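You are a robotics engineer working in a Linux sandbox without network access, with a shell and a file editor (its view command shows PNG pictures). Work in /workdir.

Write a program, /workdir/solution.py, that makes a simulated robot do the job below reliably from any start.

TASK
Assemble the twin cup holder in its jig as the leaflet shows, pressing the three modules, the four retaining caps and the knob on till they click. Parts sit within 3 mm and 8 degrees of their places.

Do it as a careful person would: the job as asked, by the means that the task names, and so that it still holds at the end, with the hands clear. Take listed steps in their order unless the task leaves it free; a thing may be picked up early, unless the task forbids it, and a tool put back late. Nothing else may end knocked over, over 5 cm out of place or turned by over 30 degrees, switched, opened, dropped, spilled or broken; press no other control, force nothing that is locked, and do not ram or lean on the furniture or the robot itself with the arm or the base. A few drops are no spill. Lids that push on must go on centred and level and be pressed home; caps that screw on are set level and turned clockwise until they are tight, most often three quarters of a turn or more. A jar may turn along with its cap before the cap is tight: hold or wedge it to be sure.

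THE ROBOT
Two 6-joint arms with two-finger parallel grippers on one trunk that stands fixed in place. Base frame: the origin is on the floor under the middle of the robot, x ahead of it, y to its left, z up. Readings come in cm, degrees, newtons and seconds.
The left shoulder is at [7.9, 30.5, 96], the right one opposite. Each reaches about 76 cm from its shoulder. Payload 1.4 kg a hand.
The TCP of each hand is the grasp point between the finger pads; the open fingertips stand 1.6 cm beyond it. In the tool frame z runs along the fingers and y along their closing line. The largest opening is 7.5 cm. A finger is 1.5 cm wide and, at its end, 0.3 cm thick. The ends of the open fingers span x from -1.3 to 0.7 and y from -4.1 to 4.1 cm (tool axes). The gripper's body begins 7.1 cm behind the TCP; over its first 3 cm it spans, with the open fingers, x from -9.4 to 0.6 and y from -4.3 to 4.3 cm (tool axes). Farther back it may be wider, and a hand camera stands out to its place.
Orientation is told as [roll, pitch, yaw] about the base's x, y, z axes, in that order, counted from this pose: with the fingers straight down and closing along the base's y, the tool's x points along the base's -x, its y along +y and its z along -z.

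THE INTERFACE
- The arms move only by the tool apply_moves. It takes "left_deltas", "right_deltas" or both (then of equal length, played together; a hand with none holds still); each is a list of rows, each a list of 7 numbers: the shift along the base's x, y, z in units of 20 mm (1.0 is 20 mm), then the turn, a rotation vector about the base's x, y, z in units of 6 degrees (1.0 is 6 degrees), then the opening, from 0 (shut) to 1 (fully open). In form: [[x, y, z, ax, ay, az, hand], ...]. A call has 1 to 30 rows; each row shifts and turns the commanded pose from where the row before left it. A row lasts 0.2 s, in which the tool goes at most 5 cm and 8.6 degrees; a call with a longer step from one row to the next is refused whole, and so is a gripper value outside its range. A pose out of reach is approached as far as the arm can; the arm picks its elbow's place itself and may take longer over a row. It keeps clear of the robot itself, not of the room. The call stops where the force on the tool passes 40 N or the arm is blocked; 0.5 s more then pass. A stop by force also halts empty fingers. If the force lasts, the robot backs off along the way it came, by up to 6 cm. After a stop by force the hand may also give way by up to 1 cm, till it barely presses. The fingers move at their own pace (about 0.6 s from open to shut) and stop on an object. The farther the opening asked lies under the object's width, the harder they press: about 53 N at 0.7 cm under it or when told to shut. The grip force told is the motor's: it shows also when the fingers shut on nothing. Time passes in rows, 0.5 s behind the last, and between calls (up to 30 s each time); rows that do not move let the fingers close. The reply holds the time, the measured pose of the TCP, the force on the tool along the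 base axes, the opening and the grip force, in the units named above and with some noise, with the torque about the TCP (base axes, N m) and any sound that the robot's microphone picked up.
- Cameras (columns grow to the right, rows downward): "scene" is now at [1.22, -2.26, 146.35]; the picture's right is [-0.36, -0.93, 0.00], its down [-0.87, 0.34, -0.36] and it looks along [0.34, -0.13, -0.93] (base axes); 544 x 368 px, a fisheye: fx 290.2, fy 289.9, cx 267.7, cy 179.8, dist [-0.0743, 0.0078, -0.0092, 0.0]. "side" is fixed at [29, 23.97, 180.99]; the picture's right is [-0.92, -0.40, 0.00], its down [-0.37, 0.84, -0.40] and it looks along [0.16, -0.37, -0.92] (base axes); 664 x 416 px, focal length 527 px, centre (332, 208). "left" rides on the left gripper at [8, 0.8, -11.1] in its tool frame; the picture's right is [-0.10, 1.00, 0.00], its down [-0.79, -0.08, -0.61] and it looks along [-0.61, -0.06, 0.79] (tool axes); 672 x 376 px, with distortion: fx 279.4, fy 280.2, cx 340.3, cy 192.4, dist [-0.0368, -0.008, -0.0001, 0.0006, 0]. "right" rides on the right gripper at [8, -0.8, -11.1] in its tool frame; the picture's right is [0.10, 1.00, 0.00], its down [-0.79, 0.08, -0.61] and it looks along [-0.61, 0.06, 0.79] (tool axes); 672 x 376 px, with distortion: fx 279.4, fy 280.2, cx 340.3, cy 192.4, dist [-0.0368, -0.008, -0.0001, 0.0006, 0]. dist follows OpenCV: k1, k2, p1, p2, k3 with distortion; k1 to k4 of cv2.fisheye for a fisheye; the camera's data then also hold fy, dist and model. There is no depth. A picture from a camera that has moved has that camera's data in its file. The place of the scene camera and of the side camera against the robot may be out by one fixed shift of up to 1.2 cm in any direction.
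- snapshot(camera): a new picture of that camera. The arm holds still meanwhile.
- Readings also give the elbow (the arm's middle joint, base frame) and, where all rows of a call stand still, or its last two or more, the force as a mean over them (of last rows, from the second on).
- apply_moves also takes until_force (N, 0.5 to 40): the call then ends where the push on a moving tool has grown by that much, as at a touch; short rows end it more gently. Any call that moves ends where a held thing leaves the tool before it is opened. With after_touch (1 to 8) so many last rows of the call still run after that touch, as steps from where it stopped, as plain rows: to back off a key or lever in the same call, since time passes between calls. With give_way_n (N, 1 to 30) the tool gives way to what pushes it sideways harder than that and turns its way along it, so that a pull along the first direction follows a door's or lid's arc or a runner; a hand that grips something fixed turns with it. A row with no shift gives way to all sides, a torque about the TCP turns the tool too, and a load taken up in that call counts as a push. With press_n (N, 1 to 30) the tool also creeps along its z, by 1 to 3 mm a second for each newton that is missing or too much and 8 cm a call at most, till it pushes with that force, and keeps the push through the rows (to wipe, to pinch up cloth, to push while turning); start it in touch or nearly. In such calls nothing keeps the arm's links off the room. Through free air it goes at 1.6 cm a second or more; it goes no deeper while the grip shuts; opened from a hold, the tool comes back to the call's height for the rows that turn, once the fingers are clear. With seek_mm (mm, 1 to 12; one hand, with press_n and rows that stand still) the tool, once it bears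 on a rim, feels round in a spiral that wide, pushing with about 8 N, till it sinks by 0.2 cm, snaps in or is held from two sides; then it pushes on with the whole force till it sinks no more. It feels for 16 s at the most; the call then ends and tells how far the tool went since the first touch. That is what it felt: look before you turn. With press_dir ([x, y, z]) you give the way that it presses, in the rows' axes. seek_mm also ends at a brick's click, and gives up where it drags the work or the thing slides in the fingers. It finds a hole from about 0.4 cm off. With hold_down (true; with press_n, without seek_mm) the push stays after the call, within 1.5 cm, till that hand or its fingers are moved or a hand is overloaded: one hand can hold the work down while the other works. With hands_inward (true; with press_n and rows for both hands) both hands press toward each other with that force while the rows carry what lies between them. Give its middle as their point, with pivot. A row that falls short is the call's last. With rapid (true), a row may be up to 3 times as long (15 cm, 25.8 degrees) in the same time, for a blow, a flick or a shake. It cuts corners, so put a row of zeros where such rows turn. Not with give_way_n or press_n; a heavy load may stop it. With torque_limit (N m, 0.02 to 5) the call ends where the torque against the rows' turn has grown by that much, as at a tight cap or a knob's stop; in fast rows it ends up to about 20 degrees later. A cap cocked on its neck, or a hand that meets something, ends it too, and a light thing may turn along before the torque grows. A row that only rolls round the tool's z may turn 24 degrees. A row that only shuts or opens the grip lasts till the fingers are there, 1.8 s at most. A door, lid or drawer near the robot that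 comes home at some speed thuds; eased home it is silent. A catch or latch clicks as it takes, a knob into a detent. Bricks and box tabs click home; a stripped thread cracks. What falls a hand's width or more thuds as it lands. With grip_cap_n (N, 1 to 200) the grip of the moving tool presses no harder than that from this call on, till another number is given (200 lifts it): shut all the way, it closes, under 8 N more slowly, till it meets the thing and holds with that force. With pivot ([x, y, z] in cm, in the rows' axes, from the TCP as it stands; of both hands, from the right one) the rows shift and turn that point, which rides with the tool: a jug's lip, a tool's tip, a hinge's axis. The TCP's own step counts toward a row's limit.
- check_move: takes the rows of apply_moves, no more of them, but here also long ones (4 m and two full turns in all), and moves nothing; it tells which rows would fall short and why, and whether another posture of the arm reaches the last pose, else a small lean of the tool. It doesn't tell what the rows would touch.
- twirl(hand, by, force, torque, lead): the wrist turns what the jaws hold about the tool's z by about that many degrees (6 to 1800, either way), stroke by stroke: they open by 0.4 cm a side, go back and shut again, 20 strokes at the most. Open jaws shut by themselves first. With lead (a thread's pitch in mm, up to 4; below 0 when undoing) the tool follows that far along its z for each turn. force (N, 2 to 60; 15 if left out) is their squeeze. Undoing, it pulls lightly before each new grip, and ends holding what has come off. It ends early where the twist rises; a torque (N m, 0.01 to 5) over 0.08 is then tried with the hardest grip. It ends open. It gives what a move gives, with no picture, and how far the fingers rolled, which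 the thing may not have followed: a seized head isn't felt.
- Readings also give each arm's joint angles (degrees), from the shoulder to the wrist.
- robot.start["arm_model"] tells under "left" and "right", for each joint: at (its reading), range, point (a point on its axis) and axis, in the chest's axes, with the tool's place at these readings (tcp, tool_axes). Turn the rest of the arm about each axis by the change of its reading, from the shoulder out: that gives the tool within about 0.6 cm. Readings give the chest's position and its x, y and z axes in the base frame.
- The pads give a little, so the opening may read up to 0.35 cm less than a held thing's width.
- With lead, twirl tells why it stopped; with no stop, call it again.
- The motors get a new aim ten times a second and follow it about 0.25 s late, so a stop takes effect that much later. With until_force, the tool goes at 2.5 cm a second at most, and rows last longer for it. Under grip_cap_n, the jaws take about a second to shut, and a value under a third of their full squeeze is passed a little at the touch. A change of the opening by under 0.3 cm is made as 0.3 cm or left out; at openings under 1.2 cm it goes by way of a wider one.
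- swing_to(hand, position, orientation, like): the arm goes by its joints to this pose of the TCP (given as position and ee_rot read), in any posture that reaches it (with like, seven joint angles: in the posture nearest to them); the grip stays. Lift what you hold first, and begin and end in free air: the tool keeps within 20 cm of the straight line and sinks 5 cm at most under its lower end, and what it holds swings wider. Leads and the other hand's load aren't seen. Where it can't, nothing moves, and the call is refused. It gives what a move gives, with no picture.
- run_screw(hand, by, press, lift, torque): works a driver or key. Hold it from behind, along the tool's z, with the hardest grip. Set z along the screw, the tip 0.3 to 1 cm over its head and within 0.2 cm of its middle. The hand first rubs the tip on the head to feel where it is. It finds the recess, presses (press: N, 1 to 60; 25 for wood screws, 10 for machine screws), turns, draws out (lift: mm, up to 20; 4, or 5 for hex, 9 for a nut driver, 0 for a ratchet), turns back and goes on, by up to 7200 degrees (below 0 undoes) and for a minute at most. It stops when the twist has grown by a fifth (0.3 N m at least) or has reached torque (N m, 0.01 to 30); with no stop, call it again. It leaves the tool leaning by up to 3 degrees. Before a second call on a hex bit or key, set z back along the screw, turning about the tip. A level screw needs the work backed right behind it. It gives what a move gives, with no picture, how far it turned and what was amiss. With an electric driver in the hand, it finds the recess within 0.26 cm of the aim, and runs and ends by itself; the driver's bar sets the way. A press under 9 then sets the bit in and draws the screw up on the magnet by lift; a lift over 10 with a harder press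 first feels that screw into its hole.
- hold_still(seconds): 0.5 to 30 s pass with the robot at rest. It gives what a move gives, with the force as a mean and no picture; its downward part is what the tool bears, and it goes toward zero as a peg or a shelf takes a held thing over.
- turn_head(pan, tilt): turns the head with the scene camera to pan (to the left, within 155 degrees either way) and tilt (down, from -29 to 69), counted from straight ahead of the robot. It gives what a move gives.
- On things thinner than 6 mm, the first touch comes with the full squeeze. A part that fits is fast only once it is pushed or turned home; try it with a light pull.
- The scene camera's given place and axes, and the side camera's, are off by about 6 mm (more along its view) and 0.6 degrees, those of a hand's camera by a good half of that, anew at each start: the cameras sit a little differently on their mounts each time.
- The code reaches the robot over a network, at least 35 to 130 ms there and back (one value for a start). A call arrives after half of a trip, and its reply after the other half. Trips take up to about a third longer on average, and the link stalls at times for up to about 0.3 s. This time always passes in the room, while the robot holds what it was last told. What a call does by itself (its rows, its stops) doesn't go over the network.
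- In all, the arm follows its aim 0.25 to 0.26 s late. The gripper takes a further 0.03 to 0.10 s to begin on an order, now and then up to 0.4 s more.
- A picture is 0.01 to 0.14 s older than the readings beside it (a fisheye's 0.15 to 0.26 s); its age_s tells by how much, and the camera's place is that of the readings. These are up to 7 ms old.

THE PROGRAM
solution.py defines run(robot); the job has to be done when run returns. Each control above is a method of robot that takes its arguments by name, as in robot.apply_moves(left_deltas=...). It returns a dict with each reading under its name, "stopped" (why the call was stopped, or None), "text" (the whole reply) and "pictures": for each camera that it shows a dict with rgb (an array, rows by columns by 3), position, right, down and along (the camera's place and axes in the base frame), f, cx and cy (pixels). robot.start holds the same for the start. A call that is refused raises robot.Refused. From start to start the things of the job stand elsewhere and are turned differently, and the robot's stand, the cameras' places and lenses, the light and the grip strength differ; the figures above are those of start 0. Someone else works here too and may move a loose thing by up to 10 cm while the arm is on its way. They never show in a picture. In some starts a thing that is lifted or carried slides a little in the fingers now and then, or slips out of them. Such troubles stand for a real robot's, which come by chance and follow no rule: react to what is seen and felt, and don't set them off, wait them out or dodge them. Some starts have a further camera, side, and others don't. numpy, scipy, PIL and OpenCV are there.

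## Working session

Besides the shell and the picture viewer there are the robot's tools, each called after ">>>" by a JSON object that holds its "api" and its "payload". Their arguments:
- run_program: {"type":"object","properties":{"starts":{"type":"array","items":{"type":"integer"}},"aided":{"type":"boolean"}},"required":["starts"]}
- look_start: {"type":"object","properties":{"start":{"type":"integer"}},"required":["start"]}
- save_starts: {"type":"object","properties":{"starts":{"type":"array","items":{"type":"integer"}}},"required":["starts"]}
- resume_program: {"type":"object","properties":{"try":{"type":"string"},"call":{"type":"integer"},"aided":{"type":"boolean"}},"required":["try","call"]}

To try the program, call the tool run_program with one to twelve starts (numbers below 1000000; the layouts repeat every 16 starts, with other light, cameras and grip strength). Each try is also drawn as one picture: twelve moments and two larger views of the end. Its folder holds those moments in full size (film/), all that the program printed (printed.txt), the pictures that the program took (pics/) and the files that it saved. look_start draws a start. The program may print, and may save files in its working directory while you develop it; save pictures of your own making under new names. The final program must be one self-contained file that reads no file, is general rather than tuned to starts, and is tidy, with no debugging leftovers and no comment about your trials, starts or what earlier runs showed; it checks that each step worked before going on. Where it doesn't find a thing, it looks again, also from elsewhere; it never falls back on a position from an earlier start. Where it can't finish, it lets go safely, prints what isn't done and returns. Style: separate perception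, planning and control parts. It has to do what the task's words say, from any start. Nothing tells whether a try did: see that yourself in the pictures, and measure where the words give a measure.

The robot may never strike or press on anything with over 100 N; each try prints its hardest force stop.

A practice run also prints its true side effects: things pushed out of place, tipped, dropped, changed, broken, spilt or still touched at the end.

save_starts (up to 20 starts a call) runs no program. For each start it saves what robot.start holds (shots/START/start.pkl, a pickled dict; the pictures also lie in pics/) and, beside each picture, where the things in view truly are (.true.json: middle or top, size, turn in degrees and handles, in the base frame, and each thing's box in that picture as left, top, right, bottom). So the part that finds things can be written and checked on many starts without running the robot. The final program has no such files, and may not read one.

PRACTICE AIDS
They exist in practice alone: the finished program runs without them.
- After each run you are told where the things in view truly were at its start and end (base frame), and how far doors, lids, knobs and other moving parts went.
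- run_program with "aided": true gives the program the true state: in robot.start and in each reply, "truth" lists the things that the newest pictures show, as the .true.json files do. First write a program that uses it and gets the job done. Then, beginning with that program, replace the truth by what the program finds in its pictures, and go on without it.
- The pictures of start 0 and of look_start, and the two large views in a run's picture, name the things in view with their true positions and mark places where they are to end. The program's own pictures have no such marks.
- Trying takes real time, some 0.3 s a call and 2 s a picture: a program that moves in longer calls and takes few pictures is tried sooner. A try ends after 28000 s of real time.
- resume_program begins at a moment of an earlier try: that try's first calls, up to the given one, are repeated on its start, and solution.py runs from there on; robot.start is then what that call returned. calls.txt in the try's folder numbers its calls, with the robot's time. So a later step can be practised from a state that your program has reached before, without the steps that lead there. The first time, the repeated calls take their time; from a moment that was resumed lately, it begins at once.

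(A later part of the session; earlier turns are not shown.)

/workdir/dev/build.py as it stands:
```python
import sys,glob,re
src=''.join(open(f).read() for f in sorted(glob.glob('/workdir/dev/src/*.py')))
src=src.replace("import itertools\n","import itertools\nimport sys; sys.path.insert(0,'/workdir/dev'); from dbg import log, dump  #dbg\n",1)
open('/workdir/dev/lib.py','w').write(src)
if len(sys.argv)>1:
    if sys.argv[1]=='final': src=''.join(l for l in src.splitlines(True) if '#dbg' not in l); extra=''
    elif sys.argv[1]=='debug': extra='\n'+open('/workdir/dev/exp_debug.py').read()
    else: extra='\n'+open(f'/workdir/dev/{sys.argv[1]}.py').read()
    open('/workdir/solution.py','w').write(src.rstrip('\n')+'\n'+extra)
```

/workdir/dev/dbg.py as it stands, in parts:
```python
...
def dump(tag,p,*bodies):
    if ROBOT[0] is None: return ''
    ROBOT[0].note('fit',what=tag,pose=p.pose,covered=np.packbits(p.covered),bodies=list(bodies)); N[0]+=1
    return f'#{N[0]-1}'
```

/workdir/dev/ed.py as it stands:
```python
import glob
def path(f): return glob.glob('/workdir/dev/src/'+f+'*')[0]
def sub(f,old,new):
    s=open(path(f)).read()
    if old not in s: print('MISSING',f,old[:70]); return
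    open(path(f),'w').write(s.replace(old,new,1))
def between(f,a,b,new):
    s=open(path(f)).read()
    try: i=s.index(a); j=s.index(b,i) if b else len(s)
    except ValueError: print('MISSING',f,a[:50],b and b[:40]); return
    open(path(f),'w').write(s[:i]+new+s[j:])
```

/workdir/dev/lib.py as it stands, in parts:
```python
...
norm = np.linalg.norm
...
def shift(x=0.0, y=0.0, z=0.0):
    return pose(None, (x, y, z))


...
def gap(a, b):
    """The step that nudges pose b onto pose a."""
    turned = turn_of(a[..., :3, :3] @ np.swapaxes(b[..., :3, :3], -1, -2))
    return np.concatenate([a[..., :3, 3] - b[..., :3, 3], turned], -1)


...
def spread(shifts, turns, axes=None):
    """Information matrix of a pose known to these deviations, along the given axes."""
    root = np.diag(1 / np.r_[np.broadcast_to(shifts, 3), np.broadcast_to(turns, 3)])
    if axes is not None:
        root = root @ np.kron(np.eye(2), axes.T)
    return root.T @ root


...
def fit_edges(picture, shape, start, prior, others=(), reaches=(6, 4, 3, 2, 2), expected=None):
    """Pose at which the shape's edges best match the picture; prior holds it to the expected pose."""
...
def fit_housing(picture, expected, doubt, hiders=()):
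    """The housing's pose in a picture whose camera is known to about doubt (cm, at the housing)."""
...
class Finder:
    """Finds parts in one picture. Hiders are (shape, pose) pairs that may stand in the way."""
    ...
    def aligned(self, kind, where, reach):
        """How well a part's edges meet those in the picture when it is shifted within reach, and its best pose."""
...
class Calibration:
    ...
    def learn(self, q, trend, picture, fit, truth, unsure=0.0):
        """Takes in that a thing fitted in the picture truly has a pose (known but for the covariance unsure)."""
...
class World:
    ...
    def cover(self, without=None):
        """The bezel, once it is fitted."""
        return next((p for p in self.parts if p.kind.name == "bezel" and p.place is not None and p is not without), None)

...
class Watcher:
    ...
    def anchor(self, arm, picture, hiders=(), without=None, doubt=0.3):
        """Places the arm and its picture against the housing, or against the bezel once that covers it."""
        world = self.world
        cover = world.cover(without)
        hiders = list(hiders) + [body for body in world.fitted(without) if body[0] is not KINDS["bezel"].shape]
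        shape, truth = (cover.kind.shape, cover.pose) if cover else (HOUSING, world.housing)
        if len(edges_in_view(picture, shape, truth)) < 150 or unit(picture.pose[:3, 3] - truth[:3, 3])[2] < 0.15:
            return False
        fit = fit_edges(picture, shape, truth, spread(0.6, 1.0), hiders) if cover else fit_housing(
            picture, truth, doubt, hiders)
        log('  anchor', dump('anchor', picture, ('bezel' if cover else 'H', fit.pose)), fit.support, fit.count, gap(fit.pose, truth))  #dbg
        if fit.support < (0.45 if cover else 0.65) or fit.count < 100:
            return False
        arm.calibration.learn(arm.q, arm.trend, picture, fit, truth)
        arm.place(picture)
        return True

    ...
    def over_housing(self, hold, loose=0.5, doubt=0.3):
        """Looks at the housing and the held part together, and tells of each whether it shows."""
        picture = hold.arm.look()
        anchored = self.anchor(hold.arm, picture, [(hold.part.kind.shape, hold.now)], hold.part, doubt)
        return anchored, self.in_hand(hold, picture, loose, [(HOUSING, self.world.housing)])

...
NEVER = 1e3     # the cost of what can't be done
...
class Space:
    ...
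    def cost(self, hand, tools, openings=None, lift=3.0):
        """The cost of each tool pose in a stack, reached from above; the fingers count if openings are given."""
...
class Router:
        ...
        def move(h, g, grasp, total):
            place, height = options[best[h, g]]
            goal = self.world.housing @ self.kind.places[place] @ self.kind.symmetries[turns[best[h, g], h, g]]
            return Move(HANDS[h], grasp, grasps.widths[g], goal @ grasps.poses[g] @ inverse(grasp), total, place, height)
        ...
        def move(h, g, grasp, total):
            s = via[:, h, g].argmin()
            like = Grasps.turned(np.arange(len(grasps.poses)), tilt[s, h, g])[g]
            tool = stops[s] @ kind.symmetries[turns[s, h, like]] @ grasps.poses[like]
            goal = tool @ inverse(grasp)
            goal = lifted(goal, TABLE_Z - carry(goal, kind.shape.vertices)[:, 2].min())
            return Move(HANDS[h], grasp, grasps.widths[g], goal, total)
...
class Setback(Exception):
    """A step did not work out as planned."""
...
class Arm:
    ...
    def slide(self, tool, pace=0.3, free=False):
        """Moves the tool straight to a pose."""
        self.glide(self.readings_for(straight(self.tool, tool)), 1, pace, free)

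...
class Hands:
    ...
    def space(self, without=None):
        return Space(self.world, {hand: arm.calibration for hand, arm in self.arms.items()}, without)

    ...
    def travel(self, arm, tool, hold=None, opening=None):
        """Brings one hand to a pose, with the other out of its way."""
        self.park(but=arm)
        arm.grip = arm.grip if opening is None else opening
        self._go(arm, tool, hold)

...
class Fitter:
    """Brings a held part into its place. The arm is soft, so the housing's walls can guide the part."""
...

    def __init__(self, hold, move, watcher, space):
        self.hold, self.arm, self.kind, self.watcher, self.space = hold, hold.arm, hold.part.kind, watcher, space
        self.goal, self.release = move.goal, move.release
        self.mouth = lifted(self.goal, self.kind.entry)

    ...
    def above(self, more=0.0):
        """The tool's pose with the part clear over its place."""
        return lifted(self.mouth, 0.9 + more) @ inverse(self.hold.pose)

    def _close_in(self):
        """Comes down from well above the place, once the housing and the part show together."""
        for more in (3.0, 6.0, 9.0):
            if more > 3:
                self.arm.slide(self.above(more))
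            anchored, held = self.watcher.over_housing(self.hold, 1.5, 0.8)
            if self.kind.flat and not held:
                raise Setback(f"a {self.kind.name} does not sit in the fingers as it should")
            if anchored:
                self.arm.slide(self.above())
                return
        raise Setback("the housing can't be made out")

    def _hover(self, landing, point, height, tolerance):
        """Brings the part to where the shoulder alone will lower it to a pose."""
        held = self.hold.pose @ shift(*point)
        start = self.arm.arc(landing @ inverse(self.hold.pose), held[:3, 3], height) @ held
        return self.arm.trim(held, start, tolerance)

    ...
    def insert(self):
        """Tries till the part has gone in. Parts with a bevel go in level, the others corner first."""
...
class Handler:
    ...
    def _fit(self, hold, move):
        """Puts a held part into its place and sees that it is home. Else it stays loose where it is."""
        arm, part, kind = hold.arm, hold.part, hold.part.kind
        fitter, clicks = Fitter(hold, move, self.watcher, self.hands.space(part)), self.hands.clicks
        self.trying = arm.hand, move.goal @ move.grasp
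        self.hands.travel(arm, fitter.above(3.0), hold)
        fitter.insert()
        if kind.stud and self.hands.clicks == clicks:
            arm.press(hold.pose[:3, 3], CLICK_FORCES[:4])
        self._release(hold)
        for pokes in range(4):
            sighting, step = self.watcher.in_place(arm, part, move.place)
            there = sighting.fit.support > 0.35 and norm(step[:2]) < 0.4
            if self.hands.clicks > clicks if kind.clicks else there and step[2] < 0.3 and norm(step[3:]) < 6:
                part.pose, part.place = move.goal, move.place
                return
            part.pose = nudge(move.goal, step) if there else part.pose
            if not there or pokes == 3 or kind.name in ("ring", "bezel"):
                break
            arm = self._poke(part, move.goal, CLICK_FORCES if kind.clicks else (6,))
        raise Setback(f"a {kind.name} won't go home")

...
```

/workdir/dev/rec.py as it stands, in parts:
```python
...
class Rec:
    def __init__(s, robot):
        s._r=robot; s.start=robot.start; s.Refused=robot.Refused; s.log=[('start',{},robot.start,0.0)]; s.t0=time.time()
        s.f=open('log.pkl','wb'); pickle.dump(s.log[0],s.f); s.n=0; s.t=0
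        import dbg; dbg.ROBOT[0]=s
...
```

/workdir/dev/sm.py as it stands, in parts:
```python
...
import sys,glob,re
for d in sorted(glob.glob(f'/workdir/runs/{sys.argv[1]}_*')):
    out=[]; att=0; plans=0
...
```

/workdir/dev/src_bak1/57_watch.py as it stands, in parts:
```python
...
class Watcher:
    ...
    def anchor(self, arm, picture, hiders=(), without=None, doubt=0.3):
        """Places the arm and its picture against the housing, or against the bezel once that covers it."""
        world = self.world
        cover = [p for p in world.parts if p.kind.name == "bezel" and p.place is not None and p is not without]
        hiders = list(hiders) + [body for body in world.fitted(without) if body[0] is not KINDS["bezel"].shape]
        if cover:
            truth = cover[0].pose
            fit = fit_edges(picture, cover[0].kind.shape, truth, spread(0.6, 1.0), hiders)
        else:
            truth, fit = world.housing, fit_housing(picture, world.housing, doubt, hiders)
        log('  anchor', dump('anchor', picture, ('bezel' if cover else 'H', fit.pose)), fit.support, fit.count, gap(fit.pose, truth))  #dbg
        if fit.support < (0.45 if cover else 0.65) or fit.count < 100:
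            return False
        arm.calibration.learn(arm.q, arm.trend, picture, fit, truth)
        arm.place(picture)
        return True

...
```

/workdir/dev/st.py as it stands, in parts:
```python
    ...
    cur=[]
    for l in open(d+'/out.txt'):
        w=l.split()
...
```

```bash
cd /workdir/dev && cat > e5.py <<'E'
from ed import *
between('57','        fit = fit_edges(picture, shape, truth, spread(0.6, 1.0), hiders) if cover','        arm.calibration.learn(arm.q, arm.trend, picture, fit, truth)','''        if cover:
            starts = truth, Finder(picture).aligned(cover.kind, truth, 1.0)[1]
            fit = max((fit_edges(picture, shape, start, spread(0.6, 1.0), hiders) for start in starts),
                      key=lambda f: f.support)
        else:
            fit = fit_housing(picture, truth, doubt, hiders)
        log('  anchor', dump('anchor', picture, ('bezel' if cover else 'H', fit.pose)), fit.support, fit.count, gap(fit.pose, truth))  #dbg
        glimpse = fit.count > 50 and fit.support > 0.75 and norm(gap(fit.pose, truth)[:3]) < 0.5
        if not glimpse and (fit.support < (0.45 if cover else 0.65) or fit.count < 100):
            return False
''')
between('80','    def _close_in(','    def _hover(','''    def _close_in(self):
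        """Comes down from well above the place, once the housing and the part have shown together."""
        for aside, more in ((0, 3), (0, 6), (6, 4), (-6, 4)):
            stand = shift(*aside * self.watcher.world.housing[:3, 1]) @ self.above(more)
            if self.space.cost(self.arm.hand, stand[None], lift=0.0)[0] >= NEVER:
                continue
            self.hands.travel(self.arm, stand, self.hold)
            anchored, held = self.watcher.over_housing(self.hold, 1.5, 0.8)
            if self.kind.flat and not held:
                raise Setback(f"a {self.kind.name} does not sit in the fingers as it should")
            if anchored:
                self.arm.slide(self.above(2.0 * bool(aside)))
                return
        raise Setback("the housing can't be made out")

''')
sub('80','''    def __init__(self, hold, move, watcher, space):
        self.hold, self.arm, self.kind, self.watcher, self.space = hold, hold.arm, hold.part.kind, watcher, space
''','''    def __init__(self, hold, move, hands, watcher):
        self.hold, self.arm, self.kind = hold, hold.arm, hold.part.kind
        self.hands, self.watcher, self.space = hands, watcher, hands.space(hold.part)
''')
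sub('85','''        fitter, clicks = Fitter(hold, move, self.watcher, self.hands.space(part)), self.hands.clicks
        self.trying = arm.hand, move.goal @ move.grasp
        self.hands.travel(arm, fitter.above(3.0), hold)
        fitter.insert()
''','''        self.trying, clicks = (arm.hand, move.goal @ move.grasp), self.hands.clicks
        Fitter(hold, move, self.hands, self.watcher).insert()
''')
E
python3 e5.py; python3 build.py debug; cat cfg.json; cat rec.py | head -50
```

```text
{"all":null}
"""Development wrapper: records every call and reply to log.pkl."""
import pickle, time, atexit
class Rec:
    def __init__(s, robot):
        s._r=robot; s.start=robot.start; s.Refused=robot.Refused; s.log=[('start',{},robot.start,0.0)]; s.t0=time.time()
        s.f=open('log.pkl','wb'); pickle.dump(s.log[0],s.f); s.n=0; s.t=0
        import dbg; dbg.ROBOT[0]=s
    def __getattr__(s,name):
        fn=getattr(s._r,name)
        def call(**kw):
            s.n+=1
            r=fn(**kw)
            q=dict(r); s.t=r.get('t',s.t)
            pickle.dump((name,kw,q,time.time()-s.t0),s.f); s.f.flush()
            return r
        return call
    def note(s,tag,**kw):
        pickle.dump(('note:'+tag,kw,{},time.time()-s.t0),s.f); s.f.flush()
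def load(path):
    out=[]
    with open(path+'/log.pkl','rb') as f:
        while True:
            try: out.append(pickle.load(f))
            except (EOFError,pickle.UnpicklingError): return out
```

```bash
cd /workdir/dev && cat > hs.py <<'E'
"""python hs.py RUN: suspicious in-hand fits"""
import sys,glob,re
for d in sorted(glob.glob(f'/workdir/runs/{sys.argv[1]}_*')):
    kind=''; out=[]; first=0; prev=1
    for l in open(d+'/out.txt'):
        w=l.replace('[',' ').replace(']',' ').split()
        if len(w)<2: continue
        if w[1]=='plan': kind=w[2][:4]
        if w[1]=='grip': first=1
        if w[1]=='held' and kind!='beze':
            s=float(w[3]); g=list(map(float,w[5:11])); m=max(map(abs,g[:3]))
            if m>.25 or (not first and s<prev-.25) or s<.45: out.append(f'{w[0]}{kind}{w[2]}{"F"*first} {prev:.1f}>{s:.2f}/{w[4]} {m:.2f}')
            first=0; prev=s
    print(d[-10:],*out,sep=' | ')
E
python3 hs.py 019; python3 hs.py 018
```

```text
019_start0 | 614grip#131 0.6>0.42/57 0.01 | 830char#175F 0.9>0.75/84 0.27 | 972char#200 0.8>0.56/59 0.00 | 994char#206 0.7>0.36/36 0.01 | 1062ring#221F 0.9>0.90/356 0.29
19_start10 | 335grip#81 1.0>0.64/28 0.01 | 426grip#101 0.5>0.44/62 0.01 | 770lamp#163 0.8>0.50/18 0.00 | 831char#173F 0.6>0.88/51 0.31 | 1397knob#298 0.9>0.63/38 0.01
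019_start2 | 202mat#41F 0.9>0.79/270 0.44 | 262grip#55 0.9>0.63/75 0.01 | 365grip#83 1.0>0.73/30 0.01 | 541grip#122F 0.6>0.44/100 0.07
019_start4 | 173grip#39F 0.6>0.64/70 0.29 | 470grip#110 0.6>0.33/60 0.00 | 739lamp#159 0.9>0.50/24 0.02
019_start6 | 484grip#101 0.7>0.40/60 0.01 | 600grip#119 0.6>0.39/62 0.02 | 844lamp#168 0.9>0.50/18 0.02
019_start9 | 142mat#31F 0.5>0.89/222 0.39 | 245grip#51F 0.7>0.74/72 0.33 | 292grip#66 0.7>0.39/77 0.00 | 342grip#82 0.9>0.58/33 0.02 | 558grip#124 0.6>0.43/74 0.03 | 750lamp#165 1.0>0.48/21 0.02 | 854char#184 0.6>0.38/60 0.01 | 859char#186 0.4>0.33/39 0.06 | 1075cap#237 0.9>0.52/29 0.00
018_start0 | 92dimm#23F 1.0>0.80/.73 92.00 | 119dimm#25F 0.8>0.48/.71 62.00 | 140dimm#28F 0.5>0.49/.82 55.00 | 145dimm#30 0.5>0.55/.80 56.00 | 150dimm#32 0.6>0.51/.76 55.00 | 154dimm#34 0.5>0.51/.76 55.00 | 163dimm#36 0.5>0.31/.65 40.00 | 203lamp#44F 0.3>0.55/.66 68.00 | 232lamp#47F 0.6>0.53/1.00 24.00 | 256lamp#50F 0.5>0.39/1.00 34.00 | 260lamp#52 0.4>0.44/1.00 34.00 | 265lamp#54 0.4>0.40/1.00 34.00 | 268lamp#56 0.4>0.40/.94 34.00 | 288lamp#58 0.4>0.37/.94 34.00 | 290lamp#60 0.4>0.45/1.00 34.00 | 295lamp#62 0.5>0.18/.90 20.00 | 328char#69F 0.2>0.75/.84 86.00 | 347char#72F 0.8>0.97/.98 86.00 | 372char#75F 1.0>0.39/.63 57.00 | 378char#77 0.4>0.38/.74 57.00 | 383char#79 0.4>0.37/.72 57.00 | 387char#81 0.4>0.30/.61 57.00 | 406char#83 0.3>0.36/.70 57.00 | 408char#85 0.4>0.35/.68 57.00 | 418char#87 0.3>0.22/.61 41.00
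018_start1 | 100dimm#22F 1.0>0.52/.75 67.00 | 128dimm#25F 0.5>0.47/.78 50.00 | 154dimm#28F 0.5>0.73/.87 61.00 | 159dimm#30 0.7>0.71/.87 61.00 | 164dimm#32 0.7>0.68/.85 61.00 | 168dimm#34 0.7>0.68/.82 61.00 | 174dimm#36 0.7>0.31/.81 37.00
18_start10 | 102dimm#22F 1.0>0.89/.82 79.00 | 128dimm#25F 0.9>0.71/.66 58.00 | 151dimm#28F 0.7>0.58/.64 55.00 | 156dimm#30 0.6>0.68/.80 56.00 | 160dimm#32 0.7>0.66/.80 56.00 | 164dimm#34 0.7>0.66/.80 56.00 | 180dimm#36 0.7>0.33/.63 41.00 | 222lamp#46F 0.3>0.39/.60 58.00 | 252lamp#49F 0.4>0.52/.96 25.00 | 280lamp#52F 0.5>0.47/.82 33.00 | 286lamp#54 0.5>0.63/.82 33.00 | 291lamp#56 0.6>0.75/.97 33.00 | 294lamp#58 0.8>0.61/.82 33.00 | 299lamp#60 0.6>0.27/.61 18.00 | 401knob#81F 0.3>0.29/.32 44.00 | 406knob#83 0.3>0.33/.43 37.00 | 414knob#85 0.3>0.31/.38 40.00 | 418knob#87 0.3>0.33/.41 39.00 | 430knob#89 0.3>0.29/.36 39.00
018_start2 | 97lamp#21F 1.0>0.69/.93 44.00 | 122lamp#24F 0.7>0.48/.85 26.00 | 147lamp#27F 0.5>0.55/1.00 32.00 | 152lamp#29 0.6>0.59/.97 32.00 | 156lamp#31 0.6>0.60/1.00 32.00 | 159lamp#33 0.6>0.67/1.00 32.00 | 169lamp#35 0.7>0.30/.89 19.00
018_start6
018_start8 | 94char#21F 1.0>0.54/.56 108.00 | 123char#24F 0.5>0.39/.65 65.00 | 148char#27F 0.4>0.35/.75 63.00 | 152char#29 0.3>0.27/.61 64.00 | 157char#31 0.3>0.33/.69 65.00 | 161char#33 0.3>0.26/.58 67.00 | 172char#35 0.3>0.18/.65 40.00 | 230lamp#43F 0.2>0.72/.93 46.00 | 255lamp#46F 0.7>0.50/.97 37.00 | 258lamp#48 0.5>0.43/.89 37.00 | 262lamp#50 0.4>0.38/.84 37.00 | 266lamp#52 0.4>0.43/.92 37.00 | 286lamp#54 0.4>0.36/.76 37.00 | 287lamp#56 0.4>0.46/.92 37.00 | 295lamp#58 0.5>0.19/.88 17.00 | 329grip#66F 0.2>0.79/.80 92.00 | 337grip#68 0.8>0.88/.86 91.00 | 342grip#70 0.9>0.92/.89 90.00 | 346grip#72 0.9>0.86/.84 92.00 | 356grip#74 0.9>0.66/.81 64.00 | 374grip#79F 0.7>0.36/.68 80.00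 | 378grip#81 0.4>0.32/.77 82.00 | 382grip#83 0.3>0.17/.73 81.00 | 386grip#85 0.2>0.24/.68 82.00 | 396grip#87 0.2>0.07/.52 56.00
```

```bash
cd /workdir/dev && wc -l src/*.py && cat src/90_job.py src/85_handle.py
```

```text
   100 src/10_geometry.py
   172 src/20_shapes.py
   146 src/25_robot.py
   206 src/30_parts.py
   181 src/40_edges.py
   129 src/45_search.py
   306 src/47_finding.py
    79 src/50_calibration.py
    63 src/55_world.py
   173 src/57_watch.py
    57 src/58_survey.py
    91 src/60_clearance.py
   181 src/62_grasps.py
    91 src/63_drags.py
    41 src/64_paths.py
    46 src/66_views.py
   222 src/70_arm.py
   138 src/72_hands.py
   169 src/80_fit.py
   181 src/85_handle.py
    47 src/90_job.py
  2819 total
# ======================================================================================
# The job
# ======================================================================================

class Job:
    """Works through the leaflet."""

    SPARE_MOVES = 12

    def __init__(self, robot):
        arms = {hand: Arm(robot, hand) for hand in HANDS}
        for arm in arms.values():
            arm.take_over()
        self.world = World(find_housing(robot, arms))
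        self.hands, self.watcher = Hands(arms, self.world), Watcher(self.world)
        self.scout = Scout(self.hands, self.watcher)
        self.handler = Handler(self.hands, self.watcher, self.scout)

    def fit_one(self, kind):
        """Brings one more part of a kind into the housing."""
        world, wanted = self.world, len(self.world.free_places(kind)) - 1
        for count in range(self.SPARE_MOVES):
            if world.missing(kind):
                self.scout.search(kind, self.handler.lost_at)
            try:
                self.handler.advance(min(world.loose(kind), key=lambda p: norm(p.middle - world.housing[:3, 3])))
            except Setback as setback:
                log('SETBACK', repr(setback))  #dbg
                if count == self.SPARE_MOVES - 1:
                    raise
            if len(world.free_places(kind)) == wanted:
                return
        raise Setback(f"a {kind.name} does not get into the housing")

    def assemble(self):
        self.scout.take_stock()
        for kind in KINDS.values():
            while self.world.free_places(kind):
                self.fit_one(kind)


def run(robot):
    job = Job(robot)
    try:
        job.assemble()
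    finally:
        job.hands.park()
# ======================================================================================
# Control: handling the parts
# ======================================================================================

CLICK_FORCES = (10, 18, 24, 29, 33, 37, 41)


class Handler:
    """Brings loose parts into the housing, move by move, and checks each move."""

    def __init__(self, hands, watcher, scout):
        self.hands, self.watcher, self.scout, self.world = hands, watcher, scout, hands.world
        self.lost_at = None     # where a part that is missing was last known to be
        self.trying = None      # the hand and the tool pose of the step in hand

    def _lose(self, part, place):
        """Forgets where a part is, so that it is searched for."""
        self.world.parts.remove(part)
        self.lost_at = place
        return Setback(f"a {part.kind.name} is not where it should be")

    def _approach(self, part):
        """Plans the part's next move and hovers over it, till the plan holds for what the hand sees there."""
        for _ in range(5):
            space = self.hands.space(part)
            move = plan_move(space, self.world, part)
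            log('plan', part.kind.name, move.hand, 'drag' * (move.drag is not None), 'lean', round(lean_of(part.pose @ move.grasp)), round(lean_of(move.goal @ move.grasp)), 'cost', float(move.cost), 'place', move.place, move.release, 'pad', carry(move.grasp, PAD))  #dbg
            if move.cost >= NEVER:
                raise Setback(f"a {part.kind.name} lies out of reach")
            arm, planned, gripping = self.hands.arms[move.hand], part.pose @ move.grasp, move.drag is None
            opening, before = move.width + gripping * OPENING_MARGIN, part.pose
            hover = lifted(planned, max(HOVER, np.ptp(carry(before, part.kind.shape.vertices)[:, 2]) + 3) if gripping else 3.5)
            self.trying = arm.hand, planned
            hidden = space.blind(hover, carry(planned, PAD)) and self.hands.face(part.middle, 22, hands=[arm.hand])
            if not hidden:
                self.hands.travel(arm, hover, opening=opening)
            if not self.watcher.locate(arm, part):
                raise self._lose(part, part.middle)
            if part.kind.two_faced and part.certainty < 0.2:
                self.scout.inspect(part)
                part.certainty = max(part.certainty, 0.2)
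                continue
            change = gap(part.pose @ move.grasp, planned)
            if not gripping:
                move.grasp = inverse(part.pose) @ shift(*change[:3]) @ planned
            cost = self.hands.space(part).cost(move.hand, (part.pose @ move.grasp)[None], opening)[0]
            if norm(change[:3]) < 1.5 and norm(change[3:]) < 12 and cost < NEVER:
                if hidden:
                    self.hands.travel(arm, hover, opening=opening)
                    self.watcher.anchor(arm, arm.look())
                return arm, move
        raise Setback(f"no grasp of a {part.kind.name} holds good")

    @staticmethod
    def _descend(arm, tool, point):
        """Comes down on a pose from above, aimed by a point on the tool."""
        arm.slide(lifted(tool, 1.8))
        arm.trim(shift(*point), lifted(tool, 1.8) @ shift(*point), 0.2)
        arm.slide(tool, 0.15)
        short = carry(arm.tool, point)[2] - carry(tool, point)[2]
        if short > 0.25:
            arm.lower(point, short, 0.3)

    def _drag(self, arm, part, move):
        start = part.pose @ move.grasp
        tip = TIP - np.sign(start[2, 1]) * Y_AXIS * move.width / 2
        self._descend(arm, lifted(start, 0.3), tip)
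        arm.lower(tip, 0.8, 2.0)
        log(' on', gap(arm.tool @ shift(*tip), start @ shift(*tip)))  #dbg
        tools = straight(arm.tool, shift(*move.drag) @ lifted(start, -0.2), 0.6)
        arm.push(arm.readings_for(tools), [2.5 * DOWN + unit(move.drag)] * len(tools), tip)
        log(' dragged', gap(arm.tool @ shift(*tip), start @ shift(*tip)), move.drag)  #dbg
        arm.relax()
        arm.rise(HOVER)
        self._lose(part, part.middle + 0.6 * move.drag)

    def _pick(self, arm, part, move):
        tool = part.pose @ move.grasp
        self._descend(arm, tool, PAD)
        if part.kind.flat:
            arm.lower(PAD, max(arm.tool[2, 3] - tool[2, 3], 0) + 0.1, 0.7)
        log(' at', gap(tool @ shift(*PAD), arm.tool @ shift(*PAD)))  #dbg
        held = inverse(arm.tool) @ part.pose
        arm.set_grip(0)
        log(' grip', arm.width, move.width)  #dbg
        if abs(arm.width + 0.12 - move.width) > 0.3:
            arm.set_grip(move.width + OPENING_MARGIN)
            arm.rise(HOVER)
            raise Setback(f"the grip missed a {part.kind.name}")
        return Hold(arm, part, pinched(held, move.grasp), arm.width)

    def _release(self, hold):
        arm = hold.arm
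        arm.relax()
        hold.part.pose = hold.now
        arm.set_grip(hold.width + 0.1 + RELEASE_MARGIN)
        arm.rise(HOVER)

    def _set_down(self, hold, goal):
        arm, kind = hold.arm, hold.part.kind
        tool = goal @ inverse(hold.pose)
        self.hands.travel(arm, lifted(tool, 2.0), hold)
        arm.slide(tool, 0.15)
        arm.lower(hold.pose[:3, 3], hold.now[2, 3] - goal[2, 3] + 0.1, 0.5)
        log(' set', gap(hold.now, goal))  #dbg
        self._release(hold)
        hold.part.pose = settled(kind, hold.part.pose)

    def _poke(self, part, goal, forces):
        """Presses a part that sits in its place down with the fingertips; gives the arm that did it."""
        kind, space = part.kind, self.hands.space(part)
        body = kind.shape.prisms[0].vertices()
        top = kind.shape.skin[np.abs(kind.shape.skin[:, 2] - body[:, 2].max()) < 0.05].mean(0)
        shaft, proud = kind.height - top[2], max(part.pose[2, 3] - goal[2, 3], 0)
        opening = 0.95 * (shaft > 0.5)
        cost, tool, hand = min(((*plan_poke(space, hand, carry(lifted(goal, 0.3), top), opening), hand) for hand in HANDS),
                               key=lambda option: option[0])
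        if cost >= NEVER:
            raise Setback(f"a {kind.name} can't be pressed home")
        arm, tool = self.hands.arms[hand], lifted(tool, proud - 0.3)
        self.trying = hand, tool
        self.hands.travel(arm, lifted(tool, shaft + 1.5), opening=opening)
        self.watcher.anchor(arm, arm.look(), [(kind.shape, part.pose)], part)
        arm.trim(shift(*TIP_EDGE), lifted(tool, shaft + 0.5) @ shift(*TIP_EDGE), 0.1)
        if opening:
            arm.slide(arm.arc(tool, TIP_EDGE, 0.5), 0.1)
        arm.lower(TIP_EDGE, arm.tool[2, 3] - tool[2, 3] + 0.2, 1.0)
        arm.lower(TIP_EDGE, arm.tool[2, 3] - tool[2, 3] + proud + 0.1, 3.0)
        log(' poke', hand, cost, lean_of(tool), carry(inverse(goal) @ arm.tool, TIP_EDGE) - top)  #dbg
        arm.press(TIP_EDGE, forces)
        arm.rise(HOVER)
        return arm

    def _fit(self, hold, move):
        """Puts a held part into its place and sees that it is home. Else it stays loose where it is."""
        arm, part, kind = hold.arm, hold.part, hold.part.kind
        self.trying, clicks = (arm.hand, move.goal @ move.grasp), self.hands.clicks
        Fitter(hold, move, self.hands, self.watcher).insert()
        if kind.stud and self.hands.clicks == clicks:
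            arm.press(hold.pose[:3, 3], CLICK_FORCES[:4])
        self._release(hold)
        for pokes in range(4):
            sighting, step = self.watcher.in_place(arm, part, move.place)
            there = sighting.fit.support > 0.35 and norm(step[:2]) < 0.4
            if self.hands.clicks > clicks if kind.clicks else there and step[2] < 0.3 and norm(step[3:]) < 6:
                part.pose, part.place = move.goal, move.place
                return
            part.pose = nudge(move.goal, step) if there else part.pose
            if not there or pokes == 3 or kind.name in ("ring", "bezel"):
                break
            arm = self._poke(part, move.goal, CLICK_FORCES if kind.clicks else (6,))
        raise Setback(f"a {kind.name} won't go home")

    def _carry(self, arm, part, move):
        hold, origin = self._pick(arm, part, move), part.pose
        try:
            arm.rise(4.0)
            if not self.watcher.in_hand(hold, arm.look(), 1.5) and part.kind.flat:
                raise Setback(f"a {part.kind.name} does not sit in the fingers as it should")
            if move.place is None:
                self._set_down(hold, move.goal)
            else:
                self._fit(hold, move)
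        except Setback:
            if hold.firm:
                self._set_down(hold, origin)
            elif not arm.grip:
                self._lose(part, carry(hold.now, part.kind.shape.centre))
            raise

    def advance(self, part):
        """Makes the next move on a part's way into the housing. What fails is tried another way next time."""
        self.trying = None
        try:
            arm, move = self._approach(part)
            (self._carry if move.drag is None else self._drag)(arm, part, move)
        except Setback:
            self.world.failures += filter(None, [self.trying])
            raise
```

```bash
cd /workdir/dev && cat src/70_arm.py src/72_hands.py
```

```text
# ======================================================================================
# Control: one arm
# ======================================================================================

class Setback(Exception):
    """A step did not work out as planned."""


class Halted(Setback):
    """A move was stopped before its end."""


class Arm:
    """Moves one arm by its joints, aiming past each target by what the joint's friction holds back."""

    def __init__(self, robot, hand):
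        self.robot, self.hand = robot, hand
        self.grip, self.trend = MAX_OPENING, np.zeros(6)
        self.friction = np.array([0.37, 1.6, 1.0, 0.85, 0.7, 0.75])
        self.droop, self.lessons = np.array([0.0, -0.3, 0.0, -0.12, 0.0, 0.05]), np.zeros(6)
        self.reply = self.q = self.width = self.aim = None
        self.clicks, self.random = 0, np.random.default_rng(0)
        self._read(robot.start)
        mount = fit_camera_mount(Picture(robot.start["pictures"][hand]), camera_mount(hand), self.width)
        self.calibration = Calibration(hand, mount)

    @property
    def tool(self):
        return self.calibration.tool(self.q, self.trend)

    def _read(self, reply):
        """Takes the joint angles from a reply, refined by the finer figures of the tool's pose."""
        side, angles = SIDE[self.hand], reply[self.hand + "_joint angles"]
        q = np.array([-side * angles[0], angles[1], angles[3], angles[4], side * (angles[5] - 90), side * angles[6]])
        rotation = Rotation.from_euler("xyz", reply[self.hand + "_ee_rot"], degrees=True).as_matrix() @ FINGERS_DOWN
        points, axes, _, tool = joint_axes(self.hand, q)
        scale = np.repeat([3.0, 1.0], 3)
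        slopes = np.c_[np.cross(axes, tool[:3, 3] - points) * DEG, axes] * scale
        error = gap(pose(rotation, reply[self.hand + "_position"]), tool) * scale
        q = q + np.linalg.solve(slopes @ slopes.T + np.eye(6), slopes @ error)
        if self.q is not None:
            self.trend = np.clip(self.trend + np.where(np.abs(q - self.q) > 0.1, (q - self.q) / 0.2, 0), -1, 1)
        self.reply, self.q, self.width = reply, q, reply[self.hand + "_width"]

    def take_over(self):
        """Sets the robot's commanded pose to where the arm is, so that it is known from here on."""
        self.aim = within_limits(self.q + self.droop, 2)
        tool = forward(self.hand, self.aim)
        angles = Rotation.from_matrix(tool[:3, :3] @ FINGERS_DOWN).as_euler("xyz", degrees=True)
        try:
            self._read(self.robot.swing_to(hand=self.hand, position=tool[:3, 3].tolist(), orientation=angles.tolist(),
                                           like=list(self.reply[self.hand + "_joint angles"])))
        except self.robot.Refused as refusal:
            log('  REFUSED', refusal)  #dbg
            self.aim = self.q

    def send(self, aims, **options):
        """Commands the joint aims, one a row."""
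        rows = []
        for aim in within_limits(aims, 2):
            step = gap(forward(self.hand, aim), forward(self.hand, self.aim))
            count = int(max(norm(step[:3]) / 4.9, norm(step[3:]) / 8.5)) + 1
            rows += [[*(step / count / np.repeat([2, 6], 3)).tolist(), self.grip / MAX_OPENING]] * count
            self.aim = aim
        for first in range(0, len(rows), 30):
            self._read(self.robot.apply_moves(**{self.hand + "_deltas": rows[first:first + 30]}, **options))
            heard = str(self.reply.get("heard", ""))
            self.clicks += "snap" in heard or "click" in heard
            for key in self.reply: (key in ('stopped', 'text', 't', 'truth', 'pictures') or key.startswith(('left_', 'right_', 'chest', 'head ', 'hardest', 'stops so', 'left joints', 'right joints', 'stopped'))) or log('  TEXT', key, self.reply[key])  #dbg
            reason = self.reply["stopped"] or "out of reach" * ("out of reach" in self.reply["text"])
            if reason:
                log('  HALT', reason, self.aim - self.q)  #dbg
                self.take_over()
                raise Halted(reason)

    def aims_for(self, targets):
        """The aims that draw the joints through the targets; a joint at rest is left in balance."""
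        here, aims = self.q, []
        drag = np.zeros(6)
        for target in targets:
            moving = np.abs(target - here) > 0.02
            drag = np.where(moving, np.sign(target - here), drag)
            here = np.where(moving, target, here)
            aims.append(here + self.droop + drag * self.friction)
        return aims

    def follow(self, targets, rest=1, free=False):
        """Runs through the joint targets, one a row, and rests for some rows. In free air it learns the friction."""
        start, aims = self.q, self.aims_for(targets)
        self.send(aims + aims[-1:] * rest)
        if free and rest:
            lead = self.aim - targets[-1] - self.droop
            path = np.array([start, *targets])
            run = np.sign(lead) * (targets[-1] - path)
            clear = (run.max(0) > 1.0) & (run.min(0) > -0.02) & (np.abs(lead) > 0.1)
            rate = clear * np.maximum(1 / (4 + self.lessons), 0.06)
            short = np.clip(targets[-1] - self.q, -0.6, 0.6)
            self.friction, self.droop = self.friction + rate * short * np.sign(lead), self.droop + rate * short
            self.lessons += clear

    def glide(self, waypoints, rest=1, pace=1.0, free=False):
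        """Moves smoothly through the joint waypoints."""
        path = np.array([self.q, *within_limits(waypoints)])
        tools = forward(self.hand, path)
        steps = gap(tools[1:], tools[:-1])
        rows = np.max([norm(steps[:, :3], axis=1) / 4, norm(steps[:, 3:], axis=1) / 7,
                       np.abs(np.diff(path, axis=0)).max(1) / 7], axis=0) / pace
        marks = np.r_[0, np.cumsum(rows + 1e-6)]
        count = int(marks[-1] + min(2.0, 2 * marks[-1])) + 1
        speed = np.minimum(np.minimum(np.arange(1, count + 1), np.arange(count, 0, -1)), 3)
        places = np.cumsum(speed) / speed.sum() * marks[-1]
        self.follow(np.stack([np.interp(places, marks, joint) for joint in path.T], 1), rest, free)

    def readings_for(self, tools):
        """The joint readings along a way of tool poses, with the play that the way takes up."""
        rough = self.calibration.readings(tools, self.trend)
        trend = np.clip(self.trend + (rough - self.calibration.readings(self.tool, self.trend)) / 0.2, -1, 1)
        return self.calibration.readings(tools, trend)

    def slide(self, tool, pace=0.3, free=False):
        """Moves the tool straight to a pose."""
        self.glide(self.readings_for(straight(self.tool, tool)), 1, pace, free)

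    def rise(self, height):
        """Lifts the tool, and makes up for what the soft joints fall short of that."""
        goal = lifted(self.tool, height)
        self.slide(goal, 0.4)
        for _ in range(2):
            if goal[2, 3] - self.tool[2, 3] > 0.8:
                self.slide(lifted(goal, (goal[2, 3] - self.tool[2, 3]) / 2), 0.4)

    def wrist_step(self, point, offset, yaw=0.0):
        """The step of shoulder and wrist that shifts a point on the tool and turns it about the vertical."""
        points, axes, _, tool = joint_axes(self.hand, self.q + self.calibration.values[9:15])
        slopes = np.c_[np.cross(axes, carry(tool, point) - points) * DEG, axes[:, 2]]
        step = np.zeros(6)
        step[[1, 3, 4, 5]] = np.linalg.solve(slopes[[1, 3, 4, 5]].T, np.r_[offset, yaw])
        return step

    def trim(self, held, goal, tolerance=0.1, tries=8):
        """Brings a frame that rides on the tool to a pose, with the joints that move most finely."""
        extra = np.zeros(6)
        for _ in range(tries):
            error = gap(goal, self.tool @ held)
            if norm(error[:3]) > 1.0 or norm(error[3:5]) > 1.8:
                self.slide(goal @ inverse(held), 0.15)
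                continue
            if np.abs(error[:3] * (1, 1, 0.4)).max() < tolerance and abs(error[5]) < 0.7:
                return True
            step = self.wrist_step(held[:3, 3], error[:3], error[5])
            step *= np.abs(step) > np.array([0, 1.6, 0, 1.2, 1.6, 0]) * tolerance + (0, 0, 0, 0, 0, 0.4)
            start = self.q
            self.send([self.aims_for([start + step])[0] + extra * (extra * step > 0)] * 2)
            log('    trim', step[[1, 3, 4, 5]], self.q - start)  #dbg
            stuck = (step != 0) & (np.abs(self.q - start) < 0.05)
            extra = np.where(stuck, extra * (extra * step > 0) + 0.15 * np.sign(step), 0)
        return False

    def arc(self, tool, point, height):
        """The pose that a tool pose becomes when the shoulder alone raises a point on it by a height."""
        points, axes, _, _ = joint_axes(self.hand, self.calibration.readings(tool) + self.calibration.values[9:15])
        centre = points[1] + self.calibration.values[:3]
        angle = height / np.cross(axes[1], carry(tool, point) - centre)[2] / DEG
        return shift(*centre) @ pose(turn(axes[1] * angle)) @ shift(*-centre) @ tool

    def lower(self, point, depth, force=0.0):
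        """Lowers a point on the tool with the shoulder alone, while friction holds the other joints."""
        step = self.wrist_step(point, -depth * Z_AXIS) * np.eye(6)[1]
        shares = np.linspace(0, 1, int(abs(depth) / 0.3) + 3)[1:]
        self.push([self.q + step * share for share in shares], np.outer(shares ** 3, -force * Z_AXIS), point)

    def push(self, targets, forces, point, rest=1):
        """Runs through the joint targets while a point on the tool puts the forces (N) on what it touches."""
        aims = [aim + torques_for(self.hand, q, force, carry(forward(self.hand, q), point)) / STIFFNESS
                for aim, q, force in zip(self.aims_for(targets), targets, forces)]
        self.send(aims + aims[-1:] * rest)

    def stir(self, point, radius, force, yaw=0.0):
        """Rubs a point on the tool round in a widening circle with the wrist, while it presses down."""
        angles = np.arange(1, 17) * 45.0 + self.random.uniform(0, 360)
        sizes = np.interp(np.arange(16), (0, 10, 14, 15), (0.4, 1, 1, 0))
        steps = [self.wrist_step(point, rot(2, angle) @ X_AXIS * radius * size, yaw * size * np.sin(0.6 * angle * DEG))
                 for angle, size in zip(angles, sizes)]
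        targets = self.q + np.array(steps) * (0, 0, 0, 1, 1, 1) + np.outer(np.arange(1, 17), np.eye(6)[1]) * 0.025
        self.push(targets, [-force * Z_AXIS] * len(targets), point)

    def press(self, point, forces):
        """Presses down with a point on the tool, harder and harder, till something clicks; tells whether it did."""
        before, last = self.clicks, 3.0
        try:
            for force in forces:
                target = self.q + self.wrist_step(point, -0.1 * Z_AXIS) * np.eye(6)[1]
                self.push([target] * 3, np.outer(np.linspace(last, force, 4)[1:], -Z_AXIS), point)
                last = force
                log(' press', force, carry(self.tool, point)[2] - HOUSING_TOP + 0.022 * force, self.reply[self.hand + '_wrist_force'], self.clicks - before, self.aim - self.q)  #dbg
                if self.clicks > before:
                    break
            self.push([self.q] * 3, np.outer((0.6, 0.3, 0.0), -last * Z_AXIS), point, 0)
            self.relax()
        except Halted:
            pass
        return self.clicks > before

        self.grip = float(np.clip(opening, 0, MAX_OPENING))
        self.send([self.aim])

    def relax(self):
        """Takes all push out of the arm, without moving it."""
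        self.send([self.q + self.droop])

    def look(self):
        """A picture from the hand's camera, placed by the calibration."""
        picture = Picture(self.robot.snapshot(camera=self.hand)["pictures"][self.hand])
        self.place(picture)
        picture.cover_hand(self.tool, self.width)
        return picture

    def place(self, picture):
        picture.pose = self.tool @ self.calibration.camera()


# ======================================================================================
# Control: both arms, and looking about
# ======================================================================================

class Hands:
    """Moves the two arms over the bench, one at a time."""

    def __init__(self, arms, world):
        self.arms, self.world = arms, world

    @property
    def clicks(self):
        return sum(arm.clicks for arm in self.arms.values())

    def space(self, without=None):
        return Space(self.world, {hand: arm.calibration for hand, arm in self.arms.items()}, without)

    def _go(self, arm, tool, hold=None):
        load = carry(hold.pose, hold.part.kind.shape.skin[::5]) if hold else np.zeros((0, 3))
        arm.calibration.local = np.eye(4)
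        arm.glide(transit(self.space(hold and hold.part), arm.hand, arm.tool, tool, max(arm.width, arm.grip), load),
                  free=True)

    def park(self, but=None):
        for arm in self.arms.values():
            if arm is not but and norm(arm.tool[:3, 3] - PARK[arm.hand][:3, 3]) > 5:
                self._go(arm, PARK[arm.hand])

    def travel(self, arm, tool, hold=None, opening=None):
        """Brings one hand to a pose, with the other out of its way."""
        self.park(but=arm)
        arm.grip = arm.grip if opening is None else opening
        self._go(arm, tool, hold)

    def face(self, point, distance, bearing=0.0, lean=0.0, hands=HANDS):
        """Brings a hand's camera to look at a point; gives that arm, or None if none can."""
        space, options = self.space(), []
        for hand in hands:
            cost, tool = viewpoint(space, hand, point, distance, bearing, lean)
            options.append((cost + norm(self.arms[hand].tool[:3, 3] - point) / 15, hand, tool))
        cost, hand, tool = min(options, key=lambda option: option[0])
        if cost >= NEVER:
            return None
        self.travel(self.arms[hand], tool, opening=MAX_OPENING)
        return self.arms[hand]


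def find_housing(robot, arms):
    """The housing's pose. Each arm whose camera shows it gets its first calibration from that."""
    pictures = {camera: Picture(data) for camera, data in robot.start["pictures"].items()}
    for hand, arm in arms.items():
        arm.place(pictures[hand])
        pictures[hand].cover_hand(arm.tool, arm.width)
    for pan in (0, -30, 30, -15, None):
        fits = {camera: fit for camera, picture in pictures.items() if (fit := discover_housing(picture))}
        if fits:
            break
        if pan is None:
            raise Setback("the housing is nowhere to be seen")
        robot.turn_head(pan=pan, tilt=60)
        for arm in arms.values():
            arm.glide([arm.calibration.readings(pose(attitude(pan - 20 * SIDE[arm.hand], 20), PARK[arm.hand][:3, 3]))])
        pictures = {hand: arm.look() for hand, arm in arms.items()}
        pictures["scene"] = Picture(robot.snapshot(camera="scene")["pictures"]["scene"])
    housing = agreed_housing(fits)
    for hand, arm in arms.items():
        if hand in fits and norm(fits[hand].pose[:3, 3] - housing[:3, 3]) < 8:
            arm.calibration.learn(arm.q, arm.trend, pictures[hand], fits[hand], housing)
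    return housing


class Scout:
    """Looks about with the hands' cameras, to calibrate the arms and to find the parts."""

    HOUSING_VIEWS = ((30, 0, 10), (22, 60, 5), (22, 0, 35), (22, -60, 5), (26, 30, 20), (26, -30, 20), (34, 0, 25))
    SPOTS = [(x, y) for k, y in enumerate((-10, 6, 21)) for x in (-36, -21, -6, 9, 24)[::(-1) ** k]]

    def __init__(self, hands, watcher):
        self.hands, self.watcher, self.world = hands, watcher, hands.world

    def calibrate(self, hand):
        good = 0
        for view in self.HOUSING_VIEWS:
            arm = self.hands.face(self.world.housing[:3, 3], *view, hands=[hand])
            good += bool(arm) and self.watcher.anchor(arm, arm.look(), doubt=1.0 if arm.calibration.views else 2.5)
            if good == 4:
                return
        if good < 2:
            raise Setback(f"the {hand} hand's camera can't make out the housing")

    def _photograph(self, survey, spot, distance, bearing=0.0, hands=HANDS):
        arm = self.hands.face(spot, distance, bearing, hands=hands)
        if arm:
            picture = arm.look()
            self.watcher.anchor(arm, picture)
            survey.add(picture, spot)

    def sweep(self, offset=(0, 0), bearing=0.0, first=False):
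        """Pictures of the whole bench, each spot taken by the nearer hand."""
        survey = Survey(self.world)
        spots = [carry(self.world.housing, (x + offset[0], y + offset[1], TABLE_Z - HOUSING_TOP)) for x, y in self.SPOTS]
        for hand in HANDS:
            if first:
                self.calibrate(hand)
            for spot in spots:
                if hand == min(HANDS, key=lambda h: norm(spot - BASE[h])):
                    self._photograph(survey, spot, 33, bearing, [hand])
        return survey

    def take_stock(self):
        """Calibrates the arms and finds the parts, the large ones first."""
        kinds = sorted(KINDS.values(), key=lambda kind: -kind.shape.radius)
        survey = self.sweep(first=True)
        if not all([survey.complete(kind) for kind in kinds]):
            survey.views += self.sweep((5, -4), 30).views
            for kind in kinds:
                survey.complete(kind)

    def search(self, kind, place=None):
        """Looks for a missing part: about the place where it was last, then over the whole bench."""
        survey = Survey(self.world)
        for bearing in () if place is None else (0, 60, -60):
            self._photograph(survey, np.r_[place[:2], TABLE_Z], 30, bearing)
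            if survey.complete(kind, True, 0.6):
                return
        for offset, bearing in (((0, 0), -30), ((5, -4), 30)):
            survey.views += self.sweep(offset, bearing).views
            if survey.complete(kind, True):
                return
        raise Setback(f"a {kind.name} is nowhere to be seen")

    def inspect(self, part):
        """Looks at a two-faced part from several sides, till it is clear which way round it lies."""
        for bearing in (0, 70, -70):
            if part.certainty < 0.2 and (arm := self.hands.face(part.middle, 20, bearing, 20)):
                self.watcher.locate(arm, part)
```

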